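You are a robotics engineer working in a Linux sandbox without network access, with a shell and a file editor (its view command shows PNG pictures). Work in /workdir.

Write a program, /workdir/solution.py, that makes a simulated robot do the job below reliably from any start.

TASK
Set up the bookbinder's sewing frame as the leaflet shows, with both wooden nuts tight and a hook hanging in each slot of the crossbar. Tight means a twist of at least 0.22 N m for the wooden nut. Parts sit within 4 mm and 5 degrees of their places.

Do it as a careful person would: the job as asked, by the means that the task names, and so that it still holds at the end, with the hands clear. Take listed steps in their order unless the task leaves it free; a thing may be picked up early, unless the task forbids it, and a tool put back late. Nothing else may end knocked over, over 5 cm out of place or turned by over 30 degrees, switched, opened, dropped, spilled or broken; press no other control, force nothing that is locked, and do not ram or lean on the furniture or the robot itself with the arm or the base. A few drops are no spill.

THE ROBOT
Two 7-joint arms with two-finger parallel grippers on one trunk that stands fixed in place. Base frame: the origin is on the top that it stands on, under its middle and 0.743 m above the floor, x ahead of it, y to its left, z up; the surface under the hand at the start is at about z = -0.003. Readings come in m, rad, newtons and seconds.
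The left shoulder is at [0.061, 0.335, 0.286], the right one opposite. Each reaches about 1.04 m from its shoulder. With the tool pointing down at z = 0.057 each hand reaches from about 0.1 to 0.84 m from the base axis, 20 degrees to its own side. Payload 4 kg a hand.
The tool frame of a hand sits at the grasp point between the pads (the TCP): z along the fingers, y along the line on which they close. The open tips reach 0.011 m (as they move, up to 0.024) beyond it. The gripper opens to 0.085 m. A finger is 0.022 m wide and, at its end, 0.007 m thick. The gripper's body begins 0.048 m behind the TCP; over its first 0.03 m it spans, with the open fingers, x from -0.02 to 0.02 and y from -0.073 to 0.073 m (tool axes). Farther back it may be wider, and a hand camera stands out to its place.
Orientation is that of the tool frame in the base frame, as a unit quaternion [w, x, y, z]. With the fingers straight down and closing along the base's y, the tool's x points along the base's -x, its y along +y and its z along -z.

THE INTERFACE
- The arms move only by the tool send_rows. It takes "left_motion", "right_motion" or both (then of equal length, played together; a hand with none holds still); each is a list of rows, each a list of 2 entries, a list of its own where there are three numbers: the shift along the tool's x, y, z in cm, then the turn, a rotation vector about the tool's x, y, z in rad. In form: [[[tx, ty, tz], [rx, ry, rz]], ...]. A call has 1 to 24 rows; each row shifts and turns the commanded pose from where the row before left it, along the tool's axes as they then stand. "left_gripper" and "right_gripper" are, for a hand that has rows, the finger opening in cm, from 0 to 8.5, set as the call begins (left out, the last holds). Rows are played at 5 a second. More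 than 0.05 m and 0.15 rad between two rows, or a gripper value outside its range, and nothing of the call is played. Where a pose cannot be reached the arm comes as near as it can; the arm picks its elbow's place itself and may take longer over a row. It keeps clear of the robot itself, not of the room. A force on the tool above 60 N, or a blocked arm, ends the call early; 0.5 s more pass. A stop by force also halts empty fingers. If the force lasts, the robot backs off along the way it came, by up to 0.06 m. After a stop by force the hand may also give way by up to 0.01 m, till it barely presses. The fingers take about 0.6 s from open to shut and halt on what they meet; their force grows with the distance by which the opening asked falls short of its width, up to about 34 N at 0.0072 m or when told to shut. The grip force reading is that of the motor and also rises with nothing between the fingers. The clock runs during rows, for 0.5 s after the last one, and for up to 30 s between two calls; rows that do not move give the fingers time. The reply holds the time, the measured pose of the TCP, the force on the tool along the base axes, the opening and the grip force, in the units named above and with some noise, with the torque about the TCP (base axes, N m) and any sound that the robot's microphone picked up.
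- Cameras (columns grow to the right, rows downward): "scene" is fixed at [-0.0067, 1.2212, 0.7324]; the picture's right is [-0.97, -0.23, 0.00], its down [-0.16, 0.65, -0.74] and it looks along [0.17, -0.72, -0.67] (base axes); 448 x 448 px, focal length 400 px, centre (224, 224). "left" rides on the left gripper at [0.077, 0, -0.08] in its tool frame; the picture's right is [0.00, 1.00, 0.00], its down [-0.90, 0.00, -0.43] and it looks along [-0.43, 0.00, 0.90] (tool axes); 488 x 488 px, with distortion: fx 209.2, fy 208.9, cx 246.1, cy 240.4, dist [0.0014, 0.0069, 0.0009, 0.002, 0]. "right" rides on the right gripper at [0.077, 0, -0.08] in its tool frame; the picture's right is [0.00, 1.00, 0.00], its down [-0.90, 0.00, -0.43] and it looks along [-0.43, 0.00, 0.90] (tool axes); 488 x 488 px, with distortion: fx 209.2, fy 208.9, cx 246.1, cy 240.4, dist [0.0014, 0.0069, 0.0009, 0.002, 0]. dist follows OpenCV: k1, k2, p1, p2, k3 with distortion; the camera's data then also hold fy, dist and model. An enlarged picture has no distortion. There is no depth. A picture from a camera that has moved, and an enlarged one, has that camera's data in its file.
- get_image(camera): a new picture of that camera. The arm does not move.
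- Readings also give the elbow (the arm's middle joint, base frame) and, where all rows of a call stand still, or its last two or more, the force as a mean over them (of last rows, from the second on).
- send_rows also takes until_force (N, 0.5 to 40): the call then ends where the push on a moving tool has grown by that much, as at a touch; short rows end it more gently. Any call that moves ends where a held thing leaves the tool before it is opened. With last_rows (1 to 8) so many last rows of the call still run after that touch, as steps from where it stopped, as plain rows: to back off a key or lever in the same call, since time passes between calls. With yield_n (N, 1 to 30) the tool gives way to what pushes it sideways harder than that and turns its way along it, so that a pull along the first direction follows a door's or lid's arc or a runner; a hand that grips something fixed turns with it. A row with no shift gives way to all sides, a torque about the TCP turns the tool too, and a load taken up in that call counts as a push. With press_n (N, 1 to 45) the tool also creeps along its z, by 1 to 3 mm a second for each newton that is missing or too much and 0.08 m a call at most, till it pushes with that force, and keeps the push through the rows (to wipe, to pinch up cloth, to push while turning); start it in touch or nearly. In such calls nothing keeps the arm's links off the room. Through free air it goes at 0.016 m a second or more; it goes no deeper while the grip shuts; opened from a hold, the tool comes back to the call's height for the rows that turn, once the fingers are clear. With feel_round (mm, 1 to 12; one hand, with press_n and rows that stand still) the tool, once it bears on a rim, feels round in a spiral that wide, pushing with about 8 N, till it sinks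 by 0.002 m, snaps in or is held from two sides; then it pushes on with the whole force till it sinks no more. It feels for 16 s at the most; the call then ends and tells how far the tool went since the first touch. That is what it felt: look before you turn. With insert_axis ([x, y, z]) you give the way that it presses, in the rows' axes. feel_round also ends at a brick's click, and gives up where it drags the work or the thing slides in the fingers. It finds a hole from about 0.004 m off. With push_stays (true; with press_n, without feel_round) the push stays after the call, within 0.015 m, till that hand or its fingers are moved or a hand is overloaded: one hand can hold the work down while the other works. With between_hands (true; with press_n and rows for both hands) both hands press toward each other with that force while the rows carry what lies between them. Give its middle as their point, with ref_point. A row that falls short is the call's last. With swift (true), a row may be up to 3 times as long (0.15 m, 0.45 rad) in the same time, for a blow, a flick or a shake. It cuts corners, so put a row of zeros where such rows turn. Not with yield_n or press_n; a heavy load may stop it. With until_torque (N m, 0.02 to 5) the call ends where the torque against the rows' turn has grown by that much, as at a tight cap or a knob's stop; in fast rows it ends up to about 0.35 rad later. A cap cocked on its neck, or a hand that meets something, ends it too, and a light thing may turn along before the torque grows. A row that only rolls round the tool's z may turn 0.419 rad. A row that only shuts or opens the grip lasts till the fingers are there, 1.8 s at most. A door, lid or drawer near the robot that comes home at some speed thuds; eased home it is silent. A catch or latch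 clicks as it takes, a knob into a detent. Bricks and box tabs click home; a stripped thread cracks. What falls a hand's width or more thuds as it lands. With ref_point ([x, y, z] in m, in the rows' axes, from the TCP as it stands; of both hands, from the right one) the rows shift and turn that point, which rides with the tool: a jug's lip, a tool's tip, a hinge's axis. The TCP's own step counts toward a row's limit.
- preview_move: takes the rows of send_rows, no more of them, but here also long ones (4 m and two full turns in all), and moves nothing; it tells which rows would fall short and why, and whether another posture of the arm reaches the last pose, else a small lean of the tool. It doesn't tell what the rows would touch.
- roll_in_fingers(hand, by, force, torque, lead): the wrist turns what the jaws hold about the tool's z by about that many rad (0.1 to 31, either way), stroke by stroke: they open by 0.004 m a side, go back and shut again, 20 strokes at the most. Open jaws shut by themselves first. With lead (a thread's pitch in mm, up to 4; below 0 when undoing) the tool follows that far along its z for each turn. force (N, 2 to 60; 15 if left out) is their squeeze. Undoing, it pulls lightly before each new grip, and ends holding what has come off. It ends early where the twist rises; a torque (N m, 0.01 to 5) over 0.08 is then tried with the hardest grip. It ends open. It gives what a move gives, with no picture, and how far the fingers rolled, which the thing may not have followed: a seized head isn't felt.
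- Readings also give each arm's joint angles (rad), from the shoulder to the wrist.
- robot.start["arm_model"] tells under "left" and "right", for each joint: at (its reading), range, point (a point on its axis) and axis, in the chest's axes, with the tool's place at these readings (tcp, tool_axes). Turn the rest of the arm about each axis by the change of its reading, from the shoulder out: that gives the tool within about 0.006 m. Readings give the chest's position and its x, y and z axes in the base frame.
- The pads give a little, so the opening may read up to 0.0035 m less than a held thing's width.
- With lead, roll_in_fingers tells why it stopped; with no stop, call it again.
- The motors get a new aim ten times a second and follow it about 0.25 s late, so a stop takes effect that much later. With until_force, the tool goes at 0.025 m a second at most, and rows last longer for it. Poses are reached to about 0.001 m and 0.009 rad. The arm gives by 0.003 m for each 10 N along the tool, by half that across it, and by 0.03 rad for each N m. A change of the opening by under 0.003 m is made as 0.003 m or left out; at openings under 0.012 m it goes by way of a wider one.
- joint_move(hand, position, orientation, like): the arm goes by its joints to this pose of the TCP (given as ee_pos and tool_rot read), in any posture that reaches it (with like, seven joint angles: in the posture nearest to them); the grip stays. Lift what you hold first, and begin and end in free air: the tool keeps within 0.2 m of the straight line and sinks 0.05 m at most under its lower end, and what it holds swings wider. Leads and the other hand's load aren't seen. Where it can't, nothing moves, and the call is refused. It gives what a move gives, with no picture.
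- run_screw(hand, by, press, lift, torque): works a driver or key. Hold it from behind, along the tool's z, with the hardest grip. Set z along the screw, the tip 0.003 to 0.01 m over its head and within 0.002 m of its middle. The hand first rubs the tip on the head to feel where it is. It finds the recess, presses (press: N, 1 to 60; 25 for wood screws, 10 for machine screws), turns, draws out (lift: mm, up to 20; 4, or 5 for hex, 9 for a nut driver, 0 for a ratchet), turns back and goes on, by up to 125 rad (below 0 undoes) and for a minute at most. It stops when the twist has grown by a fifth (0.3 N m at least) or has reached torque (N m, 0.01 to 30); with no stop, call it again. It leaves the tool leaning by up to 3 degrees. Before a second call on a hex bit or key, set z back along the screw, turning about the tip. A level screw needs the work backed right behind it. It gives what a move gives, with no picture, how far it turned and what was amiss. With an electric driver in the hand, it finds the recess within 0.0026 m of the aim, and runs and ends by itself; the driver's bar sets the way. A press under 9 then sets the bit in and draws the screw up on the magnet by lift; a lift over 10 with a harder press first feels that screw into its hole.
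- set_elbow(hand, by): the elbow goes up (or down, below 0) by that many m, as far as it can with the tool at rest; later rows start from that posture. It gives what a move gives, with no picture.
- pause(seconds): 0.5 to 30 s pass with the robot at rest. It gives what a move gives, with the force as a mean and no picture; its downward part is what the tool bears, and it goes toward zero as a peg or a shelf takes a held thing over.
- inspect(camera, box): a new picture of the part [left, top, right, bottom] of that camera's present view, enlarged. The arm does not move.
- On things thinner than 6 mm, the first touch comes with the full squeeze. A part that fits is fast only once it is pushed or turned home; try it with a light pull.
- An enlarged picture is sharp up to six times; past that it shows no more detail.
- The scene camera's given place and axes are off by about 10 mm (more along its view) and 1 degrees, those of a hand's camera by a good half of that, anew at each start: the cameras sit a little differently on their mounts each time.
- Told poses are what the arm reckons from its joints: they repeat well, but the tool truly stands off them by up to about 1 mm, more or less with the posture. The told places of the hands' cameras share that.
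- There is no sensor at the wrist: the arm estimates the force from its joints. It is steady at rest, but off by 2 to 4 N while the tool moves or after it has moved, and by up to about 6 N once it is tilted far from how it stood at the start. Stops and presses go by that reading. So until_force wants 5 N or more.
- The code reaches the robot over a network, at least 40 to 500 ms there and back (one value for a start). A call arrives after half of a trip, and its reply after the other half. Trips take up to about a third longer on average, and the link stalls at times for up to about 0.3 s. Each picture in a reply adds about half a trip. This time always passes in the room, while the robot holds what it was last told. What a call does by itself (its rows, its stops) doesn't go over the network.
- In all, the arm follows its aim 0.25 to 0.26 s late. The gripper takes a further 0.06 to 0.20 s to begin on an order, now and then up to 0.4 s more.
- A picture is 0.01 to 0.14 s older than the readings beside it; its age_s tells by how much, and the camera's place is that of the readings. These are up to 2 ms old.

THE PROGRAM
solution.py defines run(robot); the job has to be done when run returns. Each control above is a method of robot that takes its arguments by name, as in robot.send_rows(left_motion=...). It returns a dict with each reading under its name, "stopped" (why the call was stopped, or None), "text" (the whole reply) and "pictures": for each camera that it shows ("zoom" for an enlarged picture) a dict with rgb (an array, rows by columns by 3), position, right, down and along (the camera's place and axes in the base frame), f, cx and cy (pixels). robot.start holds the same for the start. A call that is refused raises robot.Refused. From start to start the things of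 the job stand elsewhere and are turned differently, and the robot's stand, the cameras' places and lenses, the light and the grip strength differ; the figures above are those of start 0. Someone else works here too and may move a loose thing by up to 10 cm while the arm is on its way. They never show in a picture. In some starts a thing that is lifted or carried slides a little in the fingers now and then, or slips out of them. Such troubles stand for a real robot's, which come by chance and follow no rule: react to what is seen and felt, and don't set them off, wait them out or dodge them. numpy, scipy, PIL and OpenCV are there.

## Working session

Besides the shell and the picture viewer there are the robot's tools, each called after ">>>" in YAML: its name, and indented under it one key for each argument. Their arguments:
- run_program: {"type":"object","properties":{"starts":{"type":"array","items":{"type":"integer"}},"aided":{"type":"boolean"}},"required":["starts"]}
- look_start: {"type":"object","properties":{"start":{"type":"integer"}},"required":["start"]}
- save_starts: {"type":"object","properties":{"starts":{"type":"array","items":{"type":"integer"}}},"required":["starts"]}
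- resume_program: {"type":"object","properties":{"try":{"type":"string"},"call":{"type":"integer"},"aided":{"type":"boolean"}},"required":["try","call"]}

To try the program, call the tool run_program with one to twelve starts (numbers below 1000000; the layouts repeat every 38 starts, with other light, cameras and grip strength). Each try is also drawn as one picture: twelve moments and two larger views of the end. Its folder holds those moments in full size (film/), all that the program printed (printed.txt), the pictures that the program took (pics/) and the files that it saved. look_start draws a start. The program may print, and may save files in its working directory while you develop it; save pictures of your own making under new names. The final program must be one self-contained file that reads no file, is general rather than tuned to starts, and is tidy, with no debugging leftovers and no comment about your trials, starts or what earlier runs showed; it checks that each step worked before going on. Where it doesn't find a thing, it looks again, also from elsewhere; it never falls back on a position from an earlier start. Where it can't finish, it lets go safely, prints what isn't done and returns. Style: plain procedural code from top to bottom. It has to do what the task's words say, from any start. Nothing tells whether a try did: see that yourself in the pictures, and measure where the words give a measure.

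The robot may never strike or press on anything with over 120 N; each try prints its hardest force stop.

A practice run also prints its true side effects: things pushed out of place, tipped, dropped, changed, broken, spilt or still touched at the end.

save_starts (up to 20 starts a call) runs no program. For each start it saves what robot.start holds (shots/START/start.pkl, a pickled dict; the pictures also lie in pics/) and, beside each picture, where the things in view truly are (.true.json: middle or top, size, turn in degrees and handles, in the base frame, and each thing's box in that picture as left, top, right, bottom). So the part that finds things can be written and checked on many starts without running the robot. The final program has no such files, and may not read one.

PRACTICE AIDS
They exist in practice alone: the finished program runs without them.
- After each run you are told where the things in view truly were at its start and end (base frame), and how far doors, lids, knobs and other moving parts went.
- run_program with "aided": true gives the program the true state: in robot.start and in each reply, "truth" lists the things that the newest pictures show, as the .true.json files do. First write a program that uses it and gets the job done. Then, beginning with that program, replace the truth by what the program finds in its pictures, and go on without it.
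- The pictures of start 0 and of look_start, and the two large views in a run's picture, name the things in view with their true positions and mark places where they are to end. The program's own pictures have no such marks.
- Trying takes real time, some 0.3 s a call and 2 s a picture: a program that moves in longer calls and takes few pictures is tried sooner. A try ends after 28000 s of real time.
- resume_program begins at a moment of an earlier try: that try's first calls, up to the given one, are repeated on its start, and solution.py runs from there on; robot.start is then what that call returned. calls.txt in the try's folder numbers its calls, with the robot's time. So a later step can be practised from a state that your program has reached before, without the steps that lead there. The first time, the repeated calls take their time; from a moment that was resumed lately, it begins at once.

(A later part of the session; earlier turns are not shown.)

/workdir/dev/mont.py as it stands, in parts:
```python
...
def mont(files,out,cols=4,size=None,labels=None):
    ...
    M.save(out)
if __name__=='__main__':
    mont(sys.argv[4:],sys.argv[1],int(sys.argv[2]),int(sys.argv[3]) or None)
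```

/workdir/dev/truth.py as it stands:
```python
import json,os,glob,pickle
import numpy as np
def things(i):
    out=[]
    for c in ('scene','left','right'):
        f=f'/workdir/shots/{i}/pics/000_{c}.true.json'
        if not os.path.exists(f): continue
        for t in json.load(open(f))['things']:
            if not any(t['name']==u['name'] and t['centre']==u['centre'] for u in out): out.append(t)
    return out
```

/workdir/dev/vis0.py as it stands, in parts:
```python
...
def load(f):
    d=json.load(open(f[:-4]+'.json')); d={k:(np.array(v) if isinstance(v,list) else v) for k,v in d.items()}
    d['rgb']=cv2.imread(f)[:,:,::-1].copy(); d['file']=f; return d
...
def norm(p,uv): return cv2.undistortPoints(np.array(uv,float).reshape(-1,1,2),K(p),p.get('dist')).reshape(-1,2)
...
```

```bash
cd /workdir; cat > /tmp/k.py <<'E'
import pickle,numpy as np,sys,glob
np.set_printoptions(precision=2,suppress=True,linewidth=200)
for st in range(38):
  s=pickle.load(open(f'shots/{st}/start.pkl','rb'))
  print(st,*[(np.array(s[h+'_ee_pos']),np.array(s[h+'_tool_rot'])) for h in ('left','right')][0],np.array(s['right_ee_pos']),np.array(s['right_tool_rot']),np.array(s['left_joint angles'])[[0,2,6]],np.array(s['right_joint angles'])[[0,2,6]])
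E
python /tmp/k.py; cat runs/011_start23/calls.txt | head -30; grep -m3 JM runs/011_start23/printed.txt
```

```text
0 [0.39 0.48 0.31] [ 0.  0.  1. -0.] [0.37 0.07 0.28] [0. 0. 1. 0.] [ 0.21  0.76 -2.57] [0.93 0.04 2.25]
1 [0.39 0.43 0.3 ] [0. 0. 1. 0.] [0.45 0.08 0.27] [0. 0. 1. 0.] [ 0.68  1.17 -2.61] [0.81 0.01 2.34]
2 [0.47 0.59 0.27] [0. 0. 1. 0.] [0.37 0.05 0.28] [0. 0. 1. 0.] [-0.19  0.6  -2.34] [0.88 0.01 2.27]
3 [0.45 0.52 0.28] [0. 0. 1. 0.] [0.37 0.05 0.26] [0. 0. 1. 0.] [-0.01  0.61 -2.49] [0.91 0.03 2.27]
4 [0.41 0.48 0.36] [ 0. -0.  1. -0.] [0.37 0.06 0.29] [0. 0. 1. 0.] [ 0.29  0.85 -2.58] [0.9  0.01 2.25]
5 [0.44 0.61 0.27] [0. 0. 1. 0.] [0.38 0.02 0.35] [0. 0. 1. 0.] [-0.5   0.22 -2.41] [0.84 0.01 2.31]
6 [0.46 0.62 0.3 ] [ 0. -0.  1.  0.] [0.37 0.06 0.3 ] [0. 0. 1. 0.] [-0.29  0.57 -2.3 ] [0.91 0.03 2.26]
7 [0.44 0.61 0.31] [ 0. -0.  1.  0.] [ 0.5  -0.34  0.24] [0. 0. 1. 0.] [-0.33  0.49 -2.33] [-0.77 -1.54  2.35]
8 [0.17 0.66 0.36] [0. 0. 1. 0.] [0.38 0.   0.32] [0. 0. 1. 0.] [-1.12  0.15 -1.86] [0.82 0.03 2.35]
9 [0.45 0.6  0.31] [0. 0. 1. 0.] [0.37 0.06 0.24] [ 0.  0.  1. -0.] [-0.29  0.5  -2.36] [ 0.88 -0.03  2.23]
10 [0.06 0.8  0.27] [0. 0. 1. 0.] [0.37 0.07 0.34] [0. 0. 1. 0.] [-1.37  0.3  -1.47] [0.95 0.06 2.25]
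11 [0.45 0.51 0.28] [-0.  0.  1. -0.] [0.37 0.07 0.28] [0. 0. 1. 0.] [ 0.05  0.68 -2.48] [0.93 0.02 2.24]
12 [0.44 0.45 0.31] [ 0.  0.  1. -0.] [0.37 0.05 0.3 ] [0. 0. 1. 0.] [ 0.49  1.09 -2.5 ] [0.91 0.04 2.27]
13 [0.45 0.1  0.28] [0. 0. 1. 0.] [ 0.36 -0.28  0.36] [ 0. -0.  1.  0.] [ 0.17 -0.55  2.4 ] [2.   1.2  2.32]
14 [0.45 0.49 0.37] [0. 0. 1. 0.] [0.37 0.04 0.36] [ 0. -0.  1.  0.] [ 0.2   0.85 -2.51] [0.87 0.02 2.29]
15 [0.46 0.   0.37] [0. 0. 1. 0.] [ 0.47 -0.42  0.28] [0. 0. 1. 0.] [0.69 0.01 2.46] [ 0.55  1.11 -2.51]
16 [0.4  0.52 0.35] [0. 0. 1. 0.] [0.38 0.   0.34] [0. 0. 1. 0.] [ 0.03  0.68 -2.49] [0.81 0.   2.33]
17 [ 0.46 -0.06  0.37] [ 0. -0.  1.  0.] [ 0.41 -0.48  0.28] [0. 0. 1. 0.] [ 0.7  -0.17  2.32] [ 0.28  0.86 -2.51]
18 [0.06 0.68 0.34] [0. 0. 1. 0.] [0.38 0.02 0.29] [0. 0. 1. 0.] [-1.52  0.05 -1.57] [0.85 0.01 2.3 ]
19 [0.07 0.8  0.3 ] [0. 0. 1. 0.] [0.37 0.06 0.28] [ 0. -0.  1.  0.] [-1.4   0.24 -1.5 ] [0.89 0.01 2.26]
20 [0.48 0.55 0.31] [ 0. -0.  1.  0.] [0.38 0.01 0.28] [ 0. -0.  1.  0.] [-0.05  0.68 -2.42] [ 0.81 -0.    2.33]
21 [0.43 0.54 0.27] [ 0. -0.  1.  0.] [0.37 0.06 0.32] [0. 0. 1. 0.] [-0.06  0.62 -2.42] [0.89 0.01 2.25]
22 [0.39 0.49 0.35] [0. 0. 1. 0.] [0.38 0.01 0.31] [0. 0. 1. 0.] [-0.    0.53 -2.6 ] [ 0.81 -0.    2.33]
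23 [0.48 0.62 0.27] [0. 0. 1. 0.] [0.38 0.01 0.31] [0. 0. 1. 0.] [-0.32  0.48 -2.34] [0.82 0.01 2.33]
24 [0.39 0.46 0.35] [ 0.  0.  1. -0.] [0.38 0.01 0.28] [ 0. -0.  1.  0.] [ 0.42  0.92 -2.63] [ 0.8  -0.03  2.32]
25 [0.17 0.66 0.33] [-0.  0.  1.  0.] [0.38 0.   0.32] [0. 0. 1. 0.] [-1.12  0.15 -1.86] [0.82 0.02 2.34]
26 [0.38 0.49 0.31] [ 0. -0.  1. -0.] [0.37 0.06 0.24] [0. 0. 1. 0.] [ 0.04  0.57 -2.6 ] [0.9  0.01 2.24]
27 [ 0.46 -0.06  0.37] [0. 0. 1. 0.] [ 0.49 -0.54  0.29] [0. 0. 1. 0.] [0.77 0.   2.37] [-0.06  0.62 -2.46]
28 [0.5  0.56 0.25] [-0.  0.  1.  0.] [0.37 0.04 0.27] [0. 0. 1. 0.] [-0.07  0.68 -2.37] [ 0.86 -0.    2.27]
29 [0.43 0.64 0.32] [0. 0. 1. 0.] [0.38 0.01 0.31] [0. 0. 1. 0.] [-0.46  0.4  -2.29] [0.83 0.01 2.33]
30 [0.46 0.53 0.28] [-0.  0.  1.  0.] [0.38 0.01 0.25] [0. 0. 1. 0.] [-0.02  0.65 -2.44] [0.83 0.   2.32]
31 [0.06 0.68 0.35] [0. 0. 1. 0.] [0.37 0.04 0.32] [0. 0. 1. 0.] [-1.5   0.08 -1.56] [ 0.86 -0.    2.27]
32 [0.35 0.53 0.36] [ 0. -0.  1.  0.] [0.37 0.06 0.28] [0. 0. 1. 0.] [-0.25  0.4  -2.5 ] [0.9  0.01 2.25]
33 [0.17 0.66 0.32] [ 0.  0.  1. -0.] [0.38 0.02 0.27] [ 0. -0.  1.  0.] [-0.97  0.31 -1.85] [ 0.82 -0.02  2.3 ]
34 [0.41 0.57 0.29] [ 0. -0.  1.  0.] [0.38 0.02 0.26] [0. 0. 1. 0.] [-0.24  0.48 -2.4 ] [ 0.82 -0.02  2.3 ]
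35 [0.38 0.01 0.25] [0. 0. 1. 0.] [ 0.5  -0.56  0.27] [0. 0. 1. 0.] [ 0.61 -0.26  2.26] [-0.07  0.68 -2.38]
36 [0.46 0.6  0.28] [0. 0. 1. 0.] [0.37 0.03 0.27] [0. 0. 1. 0.] [-0.31  0.45 -2.38] [0.85 0.   2.29]
37 [0.46 0.06 0.37] [0. 0. 1. 0.] [ 0.36 -0.28  0.34] [0. 0. 1. 0.] [ 0.45 -0.23  2.48] [1.98 1.2  2.31]
1 8.2 s joint_move
2 9.4 s send_rows
3 10.7 s send_rows
4 12.7 s send_rows
5 14.9 s send_rows
6 18.1 s joint_move
7 19.8 s send_rows
8 22.4 s send_rows
9 24.0 s send_rows
10 24.2 s get_image
11 25.8 s send_rows
12 27.8 s send_rows
13 29.5 s send_rows
14 29.6 s get_image
15 32.2 s joint_move
16 33.5 s send_rows
17 34.9 s send_rows
18 37.1 s send_rows
19 40.2 s send_rows
20 43.3 s joint_move
21 45.1 s send_rows
22 47.7 s send_rows
23 50.5 s send_rows
24 52.1 s send_rows
25 52.3 s get_image
26 56.2 s joint_move
27 58.0 s send_rows
28 59.3 s send_rows
29 59.4 s inspect
30 61.5 s send_rows
JM err [0.2 0.2 0.1] [-0.0042  0.0015  0.0063] t 8.2 p [0.4802, 0.5412, 0.3601] F [0.2, 0.5, -1.2] M [0.0, 0.03, 0.37] w 0.0851 ff 0.1 J [-0.475, 0.382, -0.005, 1.21, 0.0, 1.553, 0.22]  
JM err [-0.1364 -0.5154  0.4   ] [ 0.0024 -0.0016 -0.0027] t 18.1 p [0.5374, 0.211, 0.4304] F [-0.4, 1.4, -2.2] M [-0.21, -0.25, 0.17] w 0.0127 ff 24.6 J [0.318, 0.459, 0.154, 0.866, -0.068, 1.82, -0.593]  
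JM err [ 0.2  0.4 -0.1] [-0.001   0.0017  0.0041] t 32.2 p [0.5912, 0.5244, 0.3599] F [-1.1, 1.1, -1.2] M [-0.3, -0.26, 0.07] w 0.05 ff 0.1 J [-0.279, 0.653, 0.19, 0.763, -0.115, 1.737, -0.62]  
```

```bash
mkdir -p /workdir/src && cd /workdir && cat > dev/kin.py <<'E'
import numpy as np
from scipy.spatial.transform import Rotation
SIDE={'left':1,'right':-1}
SHOULDER={h:np.array([.06,.33*s,.2858]) for h,s in SIDE.items()}
UPPER_ARM,FOREARM,WRIST=.4208,.3144,.3095
LIMIT=np.array([3.054,2.199,3.054,2.53,3.054,2.042,3.054])
def turn(axis,angle):
    angle=np.asarray(angle,float); i='xyz'.index(axis); j,k=(i+1)%3,(i+2)%3
    T=np.zeros(angle.shape+(4,4))+np.eye(4)
    T[...,j,j]=T[...,k,k]=np.cos(angle); T[...,k,j]=np.sin(angle); T[...,j,k]=-np.sin(angle)
    return T
def shift(x=0.,y=0.,z=0.):
    p=np.stack(np.broadcast_arrays(x,y,z),-1); T=np.zeros(p.shape[:-1]+(4,4))+np.eye(4); T[...,:3,3]=p; return T
def downward(yaw=0.,tilt=0.): return turn('z',yaw)@turn('y',np.pi+np.asarray(tilt))
def links(hand,q):
    a=np.moveaxis(q*[-SIDE[hand],1,SIDE[hand],1,SIDE[hand],1,SIDE[hand]],-1,0)
    elbow=shift(*SHOULDER[hand])@turn('z',a[0])@turn('y',a[1])@shift(z=UPPER_ARM)
    wrist=elbow@turn('z',a[2])@turn('y',a[3])@shift(z=FOREARM)
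    tool=wrist@turn('z',a[4])@turn('y',a[5])@turn('z',a[6]+np.pi)@shift(z=WRIST)
    return elbow[...,:3,3],wrist[...,:3,3],tool
def posture(hand,T):
    w=T[...,:3,3]-WRIST*T[...,:3,2]-SHOULDER[hand]; d=np.linalg.norm(w,axis=-1)
    az=np.arctan2(w[...,1],w[...,0])
    bend=np.arccos(np.clip((d*d-UPPER_ARM**2-FOREARM**2)/(2*UPPER_ARM*FOREARM),-1,1))
    lift=np.arccos(w[...,2]/d)-np.arctan2(FOREARM*np.sin(bend),UPPER_ARM+FOREARM*np.cos(bend))
    R=turn('y',-lift-bend)@turn('z',-az)@T@turn('z',np.pi)
    q=np.stack([-az,lift,0*az,bend,np.arctan2(R[...,1,2],R[...,0,2]),np.arccos(np.clip(R[...,2,2],-1,1)),np.arctan2(R[...,2,1],-R[...,2,0])],-1)
    return q*[SIDE[hand],1,1,1,SIDE[hand],1,SIDE[hand]]
def station(hand,az,r,z,roll,tilt=0.):
    s=SIDE[hand]
    return shift(*SHOULDER[hand][:2])@turn('z',s*az)@shift(r,0,z)@downward(np.pi+s*roll,tilt)
if __name__=='__main__':
    import pickle
    np.set_printoptions(precision=4,suppress=True)
    for i in (0,7,13):
        s=pickle.load(open(f'/workdir/shots/{i}/start.pkl','rb'))
        for h in SIDE:
            e,w,T=links(h,np.array(s[h+'_joint angles'])); q=posture(h,T)
            print(e-s[h+'_elbow'],T[:3,3]-s[h+'_ee_pos'],Rotation.from_matrix(T[:3,:3]).as_quat(),abs(links(h,q)[2]-T).max().round(6),q)
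    for h in SIDE: print(posture(h,station(h,.5,.45,.42,1.57)),posture(h,station(h,.5,.45,.42,1.57,.4)),posture(h,station(h,.5,.45,.42,0,.4)))
E
python dev/kin.py
```

```text
[-0.0056 -0.0062  0.0006] [-0.0089 -0.      0.0013] [ 0.0009  1.     -0.0005  0.001 ] 0.0 [-0.4427  0.1161  0.      1.724  -0.0019  1.3001 -2.6967]
[-0.0041  0.003  -0.0004] [ 0.0005 -0.0008  0.0003] [-0.0004  1.      0.001   0.0003] 0.0 [ 0.9072  0.4868  0.      1.3    -0.0008  1.3529  2.2353]
[-0.0006 -0.0068  0.0013] [-0.005  -0.0018  0.0023] [-0.0007  1.     -0.0003 -0.0003] 0.0 [-0.6398  0.3835  0.      1.367  -0.0002  1.3919 -2.5032]
[ 0.0107  0.0059 -0.0043] [ 0.0139  0.0026 -0.01  ] [-0.0007  1.      0.     -0.    ] 0.0 [-0.0064  0.4059 -0.      1.587  -0.0001  1.1488 -3.1338]
[ 0.0024 -0.0068 -0.0011] [ 0.0062 -0.002  -0.0025] [ 0.      1.     -0.0005  0.0002] 0.0 [ 0.5346  0.3851 -0.      1.471  -0.0008  1.2847  2.6072]
[-0.007  -0.0085 -0.0027] [-0.0016 -0.0124 -0.0058] [-0.0002  1.     -0.0004  0.0006] 0.0 [ 0.119  -0.0195  0.      1.719   0.001   1.441   3.023 ]
[-0.5     0.3368  0.      1.0854 -0.      1.7194 -1.57  ] [-0.2383  0.3709  0.      1.1136  0.3924  1.7512 -1.7788] [-0.5     0.0358  0.      1.539  -0.      1.1668  0.    ]
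[-0.5     0.3368 -0.      1.0854 -0.      1.7194 -1.57  ] [-0.2383  0.3709 -0.      1.1136  0.3924  1.7512 -1.7788] [-0.5     0.0358 -0.      1.539   0.      1.1668 -0.    ]
```

```bash
cd /workdir && cat > solution.py <<'E'
import sys; sys.path.insert(0,'/workdir/dev')
import pickle
from kin import *
def run(robot):
    log=[]; truth=list(robot.start.get('truth',[]))
    def jm(h,T):
        x,y,z,w=Rotation.from_matrix(T[:3,:3]).as_quat()
        return robot.joint_move(hand=h,position=T[:3,3].tolist(),orientation=[w,x,y,z],like=posture(h,T).tolist())
    def pic(h,tag):
        r=robot.get_image(camera=h); p=r['pictures'][h]
        for t in r.get('truth',[]):
            if not any(t['name']==u['name'] and t['centre']==u['centre'] for u in truth): truth.append(t)
        log.append(dict(p,hand=h,tag=tag,r={k:v for k,v in r.items() if k not in('pictures','text','truth')}))
    rows={h+'_motion':[[[0,0,-(.42-robot.start[h+'_ee_pos'][2])*100/4],[0,0,0]]]*4 for h in SIDE}
    robot.send_rows(**rows)
    def azof(h):
        p=np.array(robot.start[h+'_ee_pos'])-SHOULDER[h]; return np.arctan2(p[1],p[0])*SIDE[h]
    for h in ('right','left'):
        jm(h,station(h,azof(h),.45,.42,1.57))
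        if h=='right':
            for a in np.linspace(azof(h),1.4,3)[1:]: jm(h,station(h,a,.45,.42,1.57))
    for h in ('left','right'):
        if h=='left':
            for a in np.linspace(azof(h),-.9,3)[1:]: jm(h,station(h,a,.45,.42,1.57))
        else:
            for a in (.6,-.2,-.9): jm(h,station(h,a,.45,.42,1.57))
        for k,a in enumerate(np.arange(-.9,1.85,.3)):
            jm(h,station(h,a,.45,.42,1.57)); pic(h,'sweep')
            if k==3:
                for roll in (2.7,.4,-.8,-2.):
                    jm(h,station(h,a,.45,.42,roll)); pic(h,'roll')
                for roll,tilt in ((0,.45),(0,-.3),(1.57,-.4)):
                    jm(h,station(h,a,.42,.40,roll,tilt)); pic(h,'tilt')
    for p in log: p['rgb']=np.asarray(p['rgb'],np.uint8)
    pickle.dump((log,truth),open('survey.pkl','wb'))
    print('done',log[-1]['r']['time'])
E
```

```text
(no output)
```

>>> run_program:
  starts: [0,2,7,13]
  aided: true

```text
start 0: the program crashed; ended at 141 s after 78 calls; force stops 0; side effects: none; picture: runs/013_start0/film.png
truly, at the start (base frame, m): sewing frame bed middle [0.341, 0.372, 0.014], turned 169.0 degrees; frame upright middle [0.312, 0.546, 0.102], turned 53.0 degrees; frame upright middle [0.07, 0.58, 0.102], turned 114.0 degrees; crossbar middle [0.37, 0.646, 0.007], turned -4.0 degrees; tape hook middle [0.181, 0.187, 0.053], turned -103.0 degrees; tape hook middle [0.169, 0.134, 0.053], turned -103.0 degrees; tape hook middle [0.156, 0.081, 0.053], turned -103.0 degrees; wooden nut middle [0.195, 0.774, 0.009], turned 150.0 degrees; wooden nut middle [0.185, 0.896, 0.009], turned 32.0 degrees; letter o type middle [0.339, -0.04, 0.014], turned -93.0 degrees; letter a type middle [0.289, -0.037, 0.014],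 turned -93.0 degrees; letter p type middle [0.337, -0.085, 0.014], turned -93.0 degrees; letter e type middle [0.286, -0.082, 0.014], turned -93.0 degrees; hook stand middle [0.169, 0.134, 0.035], turned -103.0 degrees; letter r type middle [0.334, -0.129, 0.014], turned -93.0 degrees; letter g type middle [0.284, -0.127, 0.014], turned -93.0 degrees
truly, at the end (base frame, m): sewing frame bed middle [0.341, 0.372, 0.014], turned 169.0 degrees; frame upright middle [0.312, 0.546, 0.102], turned 53.0 degrees; frame upright middle [0.07, 0.58, 0.102], turned 114.0 degrees; crossbar middle [0.37, 0.646, 0.007], turned -4.0 degrees; tape hook middle [0.181, 0.187, 0.053], turned -103.0 degrees; tape hook middle [0.169, 0.134, 0.053], turned -103.0 degrees; tape hook middle [0.156, 0.081, 0.053], turned -103.0 degrees; wooden nut middle [0.195, 0.774, 0.009], turned 150.0 degrees; wooden nut middle [0.185, 0.896, 0.009], turned 32.0 degrees
Traceback (most recent call last):
  File "solution.py", line 36, in run
    print('done',log[-1]['r']['time'])
                 ~~~~~~~~~~~~^^^^^^^^
KeyError: 'time'

start 2: the program crashed; ended at 132 s after 78 calls; force stops 4, the hardest at 75 N; side effects: none; picture: runs/013_start2/film.png
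truly, at the start (base frame, m): sewing frame bed middle [0.36, 0.453, 0.014], turned 147.0 degrees; frame upright middle [0.552, 0.66, 0.106], turned -45.0 degrees; frame upright middle [0.768, 0.562, 0.106], turned 57.0 degrees; crossbar middle [0.613, 0.526, 0.007], turned -38.0 degrees; tape hook middle [0.25, 0.183, 0.055], turned -103.0 degrees; tape hook middle [0.237, 0.127, 0.055], turned -103.0 degrees; tape hook middle [0.224, 0.071, 0.055], turned -103.0 degrees; wooden nut middle [0.746, 0.744, 0.009], turned -145.0 degrees; wooden nut middle [0.629, 0.403, 0.009], turned 153.0 degrees; hook stand middle [0.237, 0.127, 0.036], turned -103.0 degrees; upright stand middle [0.668, 0.643, 0.033], turned -128.0 degrees; leaflet middle [0.609, 0.131, 0.123], turned -128.0 degrees; letter o type middle [0.178, -0.023, 0.014], turned -128.0 degrees; letter a type middle [0.138, 0.009, 0.014], turned -128.0 degrees; letter p type middle [0.15, -0.058, 0.014], turned -128.0 degrees; letter e type middle [0.111, -0.026, 0.014], turned -128.0 degrees
truly, at the end (base frame, m): sewing frame bed middle [0.36, 0.453, 0.014], turned 147.0 degrees; frame upright middle [0.552, 0.66, 0.106], turned -45.0 degrees; frame upright middle [0.768, 0.562, 0.106], turned 57.0 degrees; crossbar middle [0.613, 0.526, 0.007], turned -38.0 degrees; tape hook middle [0.25, 0.183, 0.055], turned -103.0 degrees; tape hook middle [0.237, 0.127, 0.055], turned -103.0 degrees; tape hook middle [0.224, 0.071, 0.055], turned -103.0 degrees; wooden nut middle [0.746, 0.744, 0.009], turned -145.0 degrees; wooden nut middle [0.629, 0.403, 0.009], turned 153.0 degrees
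Traceback (most recent call last):
  File "solution.py", line 36, in run
    print('done',log[-1]['r']['time'])
                 ~~~~~~~~~~~~^^^^^^^^
KeyError: 'time'

start 7: the program crashed; ended at 161 s after 78 calls; force stops 0; side effects: none; picture: runs/013_start7/film.png
truly, at the start (base frame, m): sewing frame bed middle [0.302, 0.244, 0.016], turned 0.0 degrees; frame upright middle [0.018, 0.714, 0.112], turned -153.0 degrees; frame upright middle [0.352, 0.416, 0.112], turned 3.0 degrees; crossbar middle [0.149, 0.512, 0.008], turned 6.0 degrees; tape hook middle [0.141, 0.041, 0.058], turned -84.0 degrees; tape hook middle [0.147, -0.018, 0.058], turned -84.0 degrees; tape hook middle [0.153, -0.078, 0.058], turned -84.0 degrees; wooden nut middle [0.139, 0.764, 0.011], turned 165.0 degrees; wooden nut middle [0.455, 0.483, 0.011], turned -10.0 degrees; leaflet middle [0.602, -0.521, 0.127], turned -91.0 degrees; letter y type middle [0.32, -0.353, 0.014], turned -91.0 degrees; letter t type middle [0.321, -0.31, 0.014], turned -91.0 degrees; letter r type middle [0.322, -0.266, 0.014], turned -91.0 degrees; letter p type middle [0.323, -0.223, 0.014], turned -91.0 degrees; type case middle [0.297, -0.266, 0.003], turned -91.0 degrees; upright stand middle [0.308, 0.649, 0.015], turned -91.0 degrees
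truly, at the end (base frame, m): sewing frame bed middle [0.302, 0.244, 0.016], turned 0.0 degrees; frame upright middle [0.018, 0.714, 0.112], turned -153.0 degrees; frame upright middle [0.352, 0.416, 0.112], turned 3.0 degrees; crossbar middle [0.149, 0.512, 0.008], turned 6.0 degrees; tape hook middle [0.147, -0.018, 0.058], turned -84.0 degrees; tape hook middle [0.153, -0.078, 0.058], turned -84.0 degrees; wooden nut middle [0.139, 0.764, 0.011], turned 165.0 degrees; wooden nut middle [0.455, 0.483, 0.011], turned -10.0 degrees
Traceback (most recent call last):
  File "solution.py", line 36, in run
    print('done',log[-1]['r']['time'])
                 ~~~~~~~~~~~~^^^^^^^^
KeyError: 'time'

start 13: the program crashed; ended at 155 s after 78 calls; force stops 0; side effects: none; picture: runs/013_start13/film.png
truly, at the start (base frame, m): sewing frame bed middle [0.312, -0.146, 0.012], turned -179.0 degrees; frame upright middle [0.086, 0.213, 0.011], turned 90.0 degrees; frame upright middle [0.389, 0.294, 0.099], turned -166.0 degrees; crossbar middle [0.329, 0.069, 0.005], turned 28.0 degrees; tape hook middle [0.269, -0.349, 0.05], turned -72.0 degrees; tape hook middle [0.286, -0.4, 0.05], turned -72.0 degrees; tape hook middle [0.302, -0.451, 0.05], turned -72.0 degrees; wooden nut middle [0.102, 0.133, 0.007], turned 10.0 degrees; wooden nut middle [0.337, 0.43, 0.007], turned -165.0 degrees; leaflet middle [0.616, 0.014, 0.135], turned -91.0 degrees; hook stand middle [0.286, -0.4, 0.032], turned -72.0 degrees; upright stand middle [0.247, 0.262, 0.011], turned -90.0 degrees; book middle [0.605, 0.352, 0.034], turned -90.0 degrees; book middle [0.605, 0.352, 0.008], turned -94.0 degrees; letter o type middle [0.322, -0.549, 0.012], turned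 -91.0 degrees
truly, at the end (base frame, m): sewing frame bed middle [0.312, -0.146, 0.012], turned -179.0 degrees; frame upright middle [0.086, 0.213, 0.011], turned 90.0 degrees; frame upright middle [0.389, 0.294, 0.099], turned -166.0 degrees; crossbar middle [0.329, 0.069, 0.005], turned 28.0 degrees; tape hook middle [0.269, -0.349, 0.05], turned -72.0 degrees; tape hook middle [0.286, -0.4, 0.05], turned -72.0 degrees; tape hook middle [0.302, -0.451, 0.05], turned -72.0 degrees; wooden nut middle [0.102, 0.133, 0.007], turned 10.0 degrees; wooden nut middle [0.337, 0.43, 0.007], turned -165.0 degrees
Traceback (most recent call last):
  File "solution.py", line 36, in run
    print('done',log[-1]['r']['time'])
                 ~~~~~~~~~~~~^^^^^^^^
KeyError: 'time'
```

```bash
ls /workdir/runs
```

```text
002_start1
004_start4
005_start4
006_start4
007_start4
009_start8
010_start4
011_start23
012_start23
013_start0
013_start13
013_start2
013_start7
```

View /workdir/runs/013_start2/film.png

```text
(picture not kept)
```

```bash
cd /workdir; cat runs/013_start2/calls.txt | tr '\n' ';'; python - <<'E'
import pickle,numpy as np,sys
sys.path.insert(0,'dev'); from mont import mont
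np.set_printoptions(precision=3,suppress=True,linewidth=200)
log,truth=pickle.load(open('runs/013_start2/survey.pkl','rb'))
print(log[0].keys(),log[0]['r'])
for p in log: print(p['hand'],p['tag'],np.array(p['position']))
print([(t['name'],t['centre'],t['size']) for t in truth if 'letter' not in t['name']])
mont([p['rgb'] for p in log[:18]],'/tmp/a.png',6,320)
E
```

```text
1 1.4 s send_rows;2 13.2 s joint_move;3 16.1 s joint_move;4 18.0 s joint_move;5 21.2 s joint_move;6 23.9 s joint_move;7 26.7 s joint_move;8 27.7 s joint_move;9 27.9 s get_image;10 29.5 s joint_move;11 29.7 s get_image;12 31.4 s joint_move;13 31.5 s get_image;14 33.1 s joint_move;15 33.3 s get_image;16 37.4 s joint_move;17 37.5 s get_image;18 45.0 s joint_move;19 45.1 s get_image;20 49.5 s joint_move;21 49.7 s get_image;22 54.0 s joint_move;23 54.1 s get_image;24 60.7 s joint_move;25 60.9 s get_image;26 64.5 s joint_move;27 64.7 s get_image;28 69.3 s joint_move;29 69.4 s get_image;30 71.4 s joint_move;31 71.5 s get_image;32 73.3 s joint_move;33 73.5 s get_image;34 75.4 s joint_move;35 75.5 s get_image;36 77.9 s joint_move;37 78.0 s get_image;38 79.7 s joint_move;39 79.8 s get_image;40 82.2 s joint_move;41 82.3 s get_image;42 84.0 s joint_move;43 85.5 s joint_move;44 88.1 s joint_move;45 88.9 s joint_move;46 89.0 s get_image;47 90.7 s joint_move;48 90.9 s get_image;49 92.5 s joint_move;50 92.7 s get_image;51 94.3 s joint_move;52 94.5 s get_image;53 97.4 s joint_move;54 97.5 s get_image;55 101.7 s joint_move;56 101.8 s get_image;57 106.2 s joint_move;58 106.3 s get_image;59 111.1 s joint_move;60 111.2 s get_image;61 115.3 s joint_move;62 115.4 s get_image;63 117.1 s joint_move;64 117.3 s get_image;65 120.1 s joint_move;66 120.2 s get_image;67 122.1 s joint_move;68 122.2 s get_image;69 123.9 s joint_move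;70 124.0 s get_image;71 125.7 s joint_move;72 125.9 s get_image;73 127.6 s joint_move;74 127.8 s get_image;75 129.6 s joint_move;76 129.8 s get_image;77 131.5 s joint_move;78 131.6 s get_image;dict_keys(['position', 'right', 'down', 'along', 'f', 'cx', 'cy', 'fy', 'dist', 'model', 'age_s', 'rgb', 'hand', 'tag', 'r']) {'stopped': None, 'taken': ''}
left sweep [0.4   0.024 0.499]
left sweep [0.475 0.139 0.499]
left sweep [0.513 0.27  0.499]
left sweep [0.51  0.407 0.499]
left roll [0.441 0.363 0.499]
left roll [0.58 0.36 0.5 ]
left roll [0.562 0.276 0.5  ]
left roll [0.478 0.261 0.499]
left tilt [0.514 0.33  0.505]
left tilt [0.576 0.329 0.453]
left tilt [0.48  0.432 0.443]
left sweep [0.469 0.536 0.499]
left sweep [0.389 0.647 0.499]
left sweep [0.281 0.731 0.499]
left sweep [0.154 0.777 0.499]
left sweep [0.016 0.785 0.499]
left sweep [-0.116  0.751  0.5  ]
right sweep [ 0.4   -0.026  0.499]
right sweep [ 0.475 -0.141  0.498]
right sweep [ 0.513 -0.272  0.499]
right sweep [ 0.499 -0.302  0.5  ]
right roll [ 0.445 -0.3    0.501]
right roll [ 0.462 -0.351  0.512]
right roll [ 0.496 -0.31   0.518]
right roll [ 0.457 -0.24   0.514]
right tilt [ 0.505 -0.303  0.522]
right tilt [ 0.511 -0.303  0.517]
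right tilt [ 0.496 -0.319  0.507]
right sweep [ 0.485 -0.326  0.508]
right sweep [ 0.473 -0.339  0.513]
right sweep [ 0.466 -0.349  0.515]
right sweep [ 0.455 -0.346  0.515]
right sweep [ 0.453 -0.346  0.517]
right sweep [ 0.45  -0.354  0.522]
[('sewing frame bed', [0.36, 0.453, 0.014], [0.353, 0.197, 0.035]), ('frame upright', [0.552, 0.66, 0.106], [0.035, 0.035, 0.22]), ('frame upright', [0.768, 0.562, 0.106], [0.035, 0.035, 0.22]), ('crossbar', [0.613, 0.526, 0.007], [0.332, 0.035, 0.021]), ('tape hook', [0.25, 0.183, 0.055], [0.021, 0.02, 0.071]), ('tape hook', [0.237, 0.127, 0.055], [0.021, 0.02, 0.071]), ('tape hook', [0.224, 0.071, 0.055], [0.021, 0.02, 0.071]), ('wooden nut', [0.746, 0.744, 0.009], [0.041, 0.041, 0.026]), ('wooden nut', [0.629, 0.403, 0.009], [0.041, 0.041, 0.026]), ('hook stand', [0.237, 0.127, 0.036], [0.197, 0.083, 0.079]), ('upright stand', [0.668, 0.643, 0.033], [0.156, 0.073, 0.033]), ('leaflet', [0.609, 0.131, 0.123], [0.401, 0.184, 0.253])]
```

View /tmp/a.png

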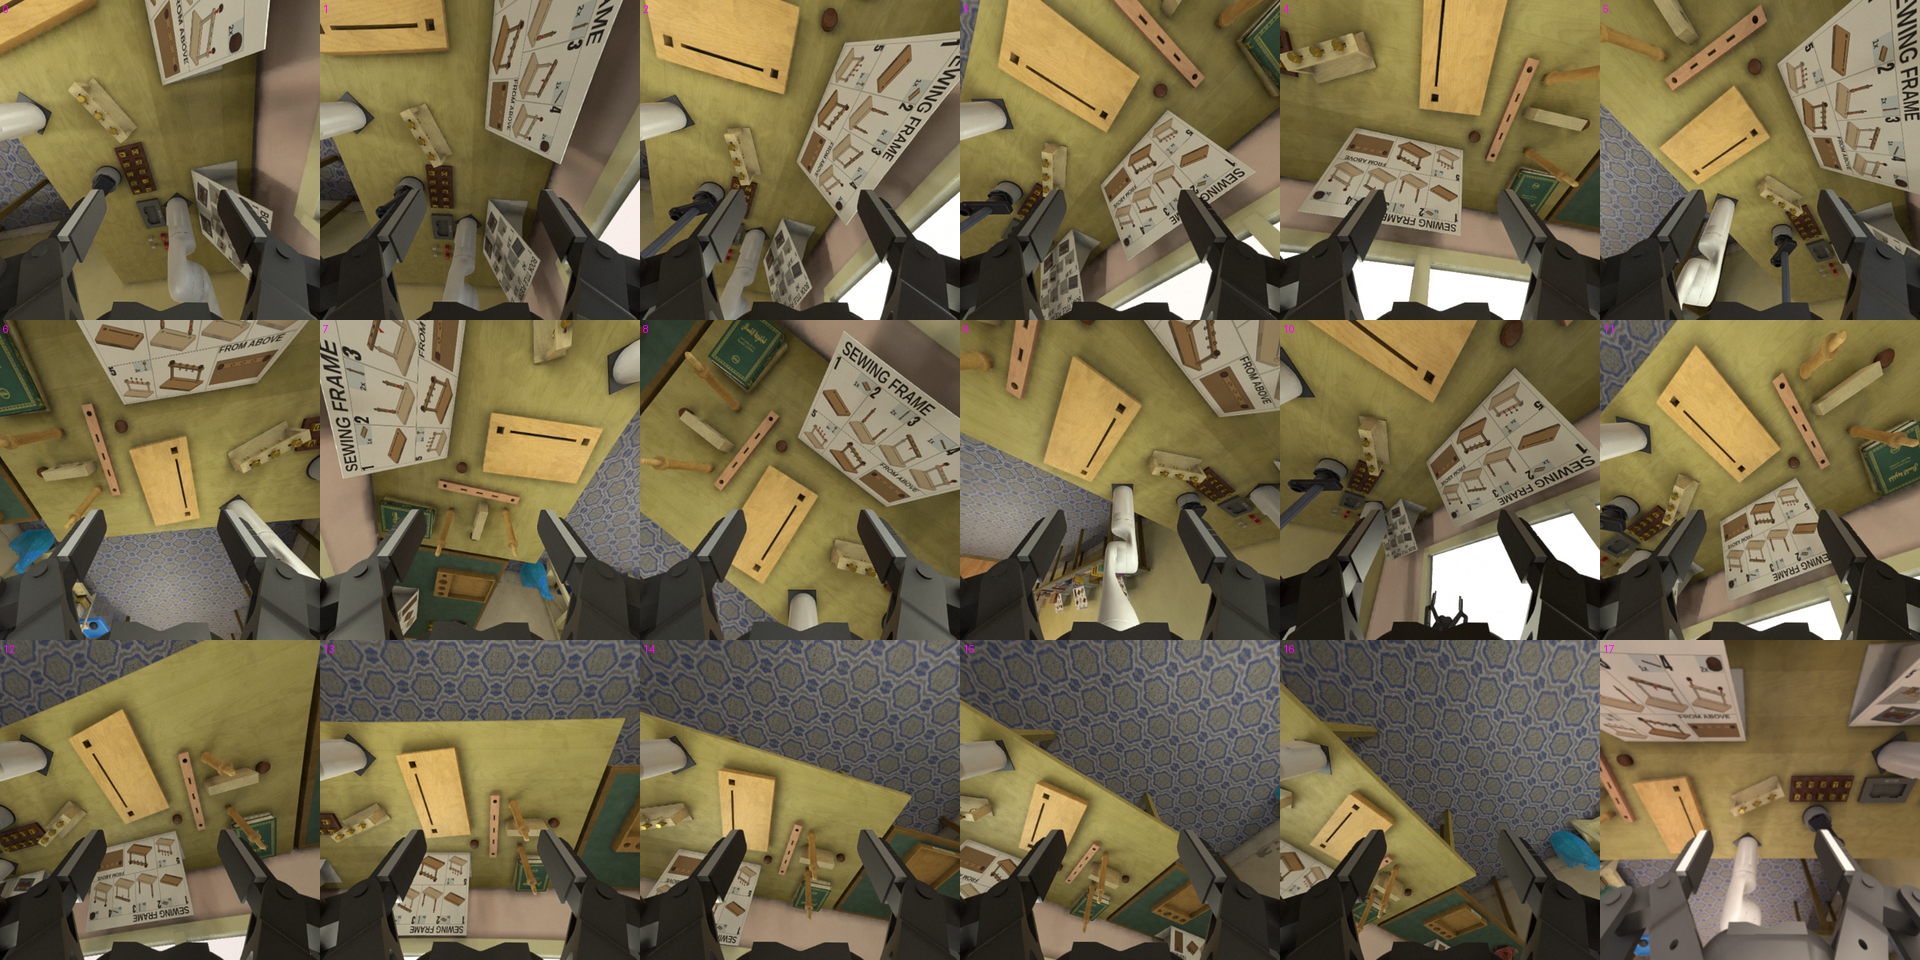

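```bash
cd /workdir; python - <<'E'
import sys,pickle; sys.path.insert(0,'dev')
from truth import *
for i in range(38):
    T=things(i if i!=9 else 47); s=pickle.load(open(f'shots/{i}/start.pkl','rb'))
    L=[t for t in T if t['name']=='leaflet']; 
    Y=[t['yaw'] for t in T if t['name'] in('leaflet','type case') or 'letter' in t['name']]
    if not Y: print(i,'?'); continue
    a=np.radians(Y[0]+90); n=np.array([np.cos(a),np.sin(a)])
    P=[np.array(t['centre'][:2])@n for t in T if t['name'] in('wooden nut','frame upright','crossbar','tape hook')]
    print(i,'table',Y[0]+90,'leaf',[round(np.array(t['centre'][:2])@n,2) for t in L],'hands',[round(np.array(s[h+'_ee_pos'][:2])@n,2) for h in('left','right')],'parts %.2f %.2f'%(min(P),max(P)))
E
```

```text
0 table -3.0 leaf [] hands [np.float64(0.36), np.float64(0.37)] parts 0.04 0.34
1 table -5.0 leaf [np.float64(0.68)] hands [np.float64(0.36), np.float64(0.44)] parts 0.15 0.45
2 table -38.0 leaf [np.float64(0.4)] hands [np.float64(0.01), np.float64(0.26)] parts 0.03 0.26
3 table -39.0 leaf [] hands [np.float64(0.02), np.float64(0.26)] parts -0.07 0.28
4 table -45.0 leaf [np.float64(0.43)] hands [np.float64(-0.05), np.float64(0.22)] parts -0.18 0.17
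5 table -23.0 leaf [np.float64(0.46)] hands [np.float64(0.16), np.float64(0.34)] parts 0.06 0.48
6 table 0.0 leaf [] hands [np.float64(0.46), np.float64(0.37)] parts 0.14 0.40
7 table -1.0 leaf [np.float64(0.61)] hands [np.float64(0.43), np.float64(0.5)] parts 0.01 0.45
8 table -6.0 leaf [] hands [np.float64(0.1), np.float64(0.37)] parts 0.07 0.32
9 table -50.0 leaf [np.float64(0.41)] hands [np.float64(-0.17), np.float64(0.19)] parts -0.20 0.15
10 table 5.0 leaf [] hands [np.float64(0.13), np.float64(0.37)] parts 0.13 0.47
11 table -43.0 leaf [] hands [np.float64(-0.01), np.float64(0.22)] parts -0.15 0.29
12 table -40.0 leaf [] hands [np.float64(0.04), np.float64(0.25)] parts -0.10 0.28
13 table -1.0 leaf [np.float64(0.62)] hands [np.float64(0.45), np.float64(0.37)] parts 0.08 0.38
14 table -44.0 leaf [np.float64(0.33)] hands [np.float64(-0.02), np.float64(0.24)] parts -0.19 0.03
15 table 2.0 leaf [np.float64(0.66)] hands [np.float64(0.46), np.float64(0.45)] parts 0.13 0.36
16 table -44.0 leaf [] hands [np.float64(-0.07), np.float64(0.27)] parts -0.07 0.14
17 table 1.0 leaf [] hands [np.float64(0.46), np.float64(0.4)] parts 0.11 0.47
18 table 0.0 leaf [] hands [np.float64(0.06), np.float64(0.38)] parts 0.09 0.44
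19 table -5.0 leaf [] hands [np.float64(-0.0), np.float64(0.37)] parts 0.10 0.40
20 table -46.0 leaf [np.float64(0.43)] hands [np.float64(-0.06), np.float64(0.26)] parts -0.16 0.32
21 table -47.0 leaf [np.float64(0.42)] hands [np.float64(-0.1), np.float64(0.21)] parts -0.13 0.22
22 table -40.0 leaf [np.float64(0.44)] hands [np.float64(-0.01), np.float64(0.28)] parts -0.13 0.20
23 table -40.0 leaf [np.float64(0.47)] hands [np.float64(-0.03), np.float64(0.28)] parts 0.02 0.30
24 table -39.0 leaf [np.float64(0.37)] hands [np.float64(0.02), np.float64(0.29)] parts -0.17 0.25
25 table -5.0 leaf [] hands [np.float64(0.11), np.float64(0.37)] parts 0.07 0.33
26 table 3.0 leaf [np.float64(0.66)] hands [np.float64(0.41), np.float64(0.37)] parts 0.12 0.44
27 table 7.0 leaf [] hands [np.float64(0.45), np.float64(0.42)] parts 0.08 0.38
28 table -44.0 leaf [np.float64(0.4)] hands [np.float64(-0.03), np.float64(0.24)] parts -0.11 0.18
29 table 1.0 leaf [] hands [np.float64(0.44), np.float64(0.38)] parts 0.04 0.45
30 table -41.0 leaf [np.float64(0.47)] hands [np.float64(0.0), np.float64(0.28)] parts -0.15 0.26
31 table -2.0 leaf [] hands [np.float64(0.04), np.float64(0.37)] parts 0.07 0.25
32 table -4.0 leaf [] hands [np.float64(0.31), np.float64(0.37)] parts 0.08 0.45
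33 table 0.0 leaf [] hands [np.float64(0.17), np.float64(0.38)] parts 0.16 0.43
34 table -43.0 leaf [np.float64(0.41)] hands [np.float64(-0.08), np.float64(0.26)] parts -0.09 0.31
35 table 5.0 leaf [np.float64(0.63)] hands [np.float64(0.38), np.float64(0.45)] parts 0.11 0.46
36 table -31.0 leaf [np.float64(0.5)] hands [np.float64(0.08), np.float64(0.3)] parts 0.10 0.49
37 table 9.0 leaf [np.float64(0.62)] hands [np.float64(0.46), np.float64(0.31)] parts 0.17 0.49
```

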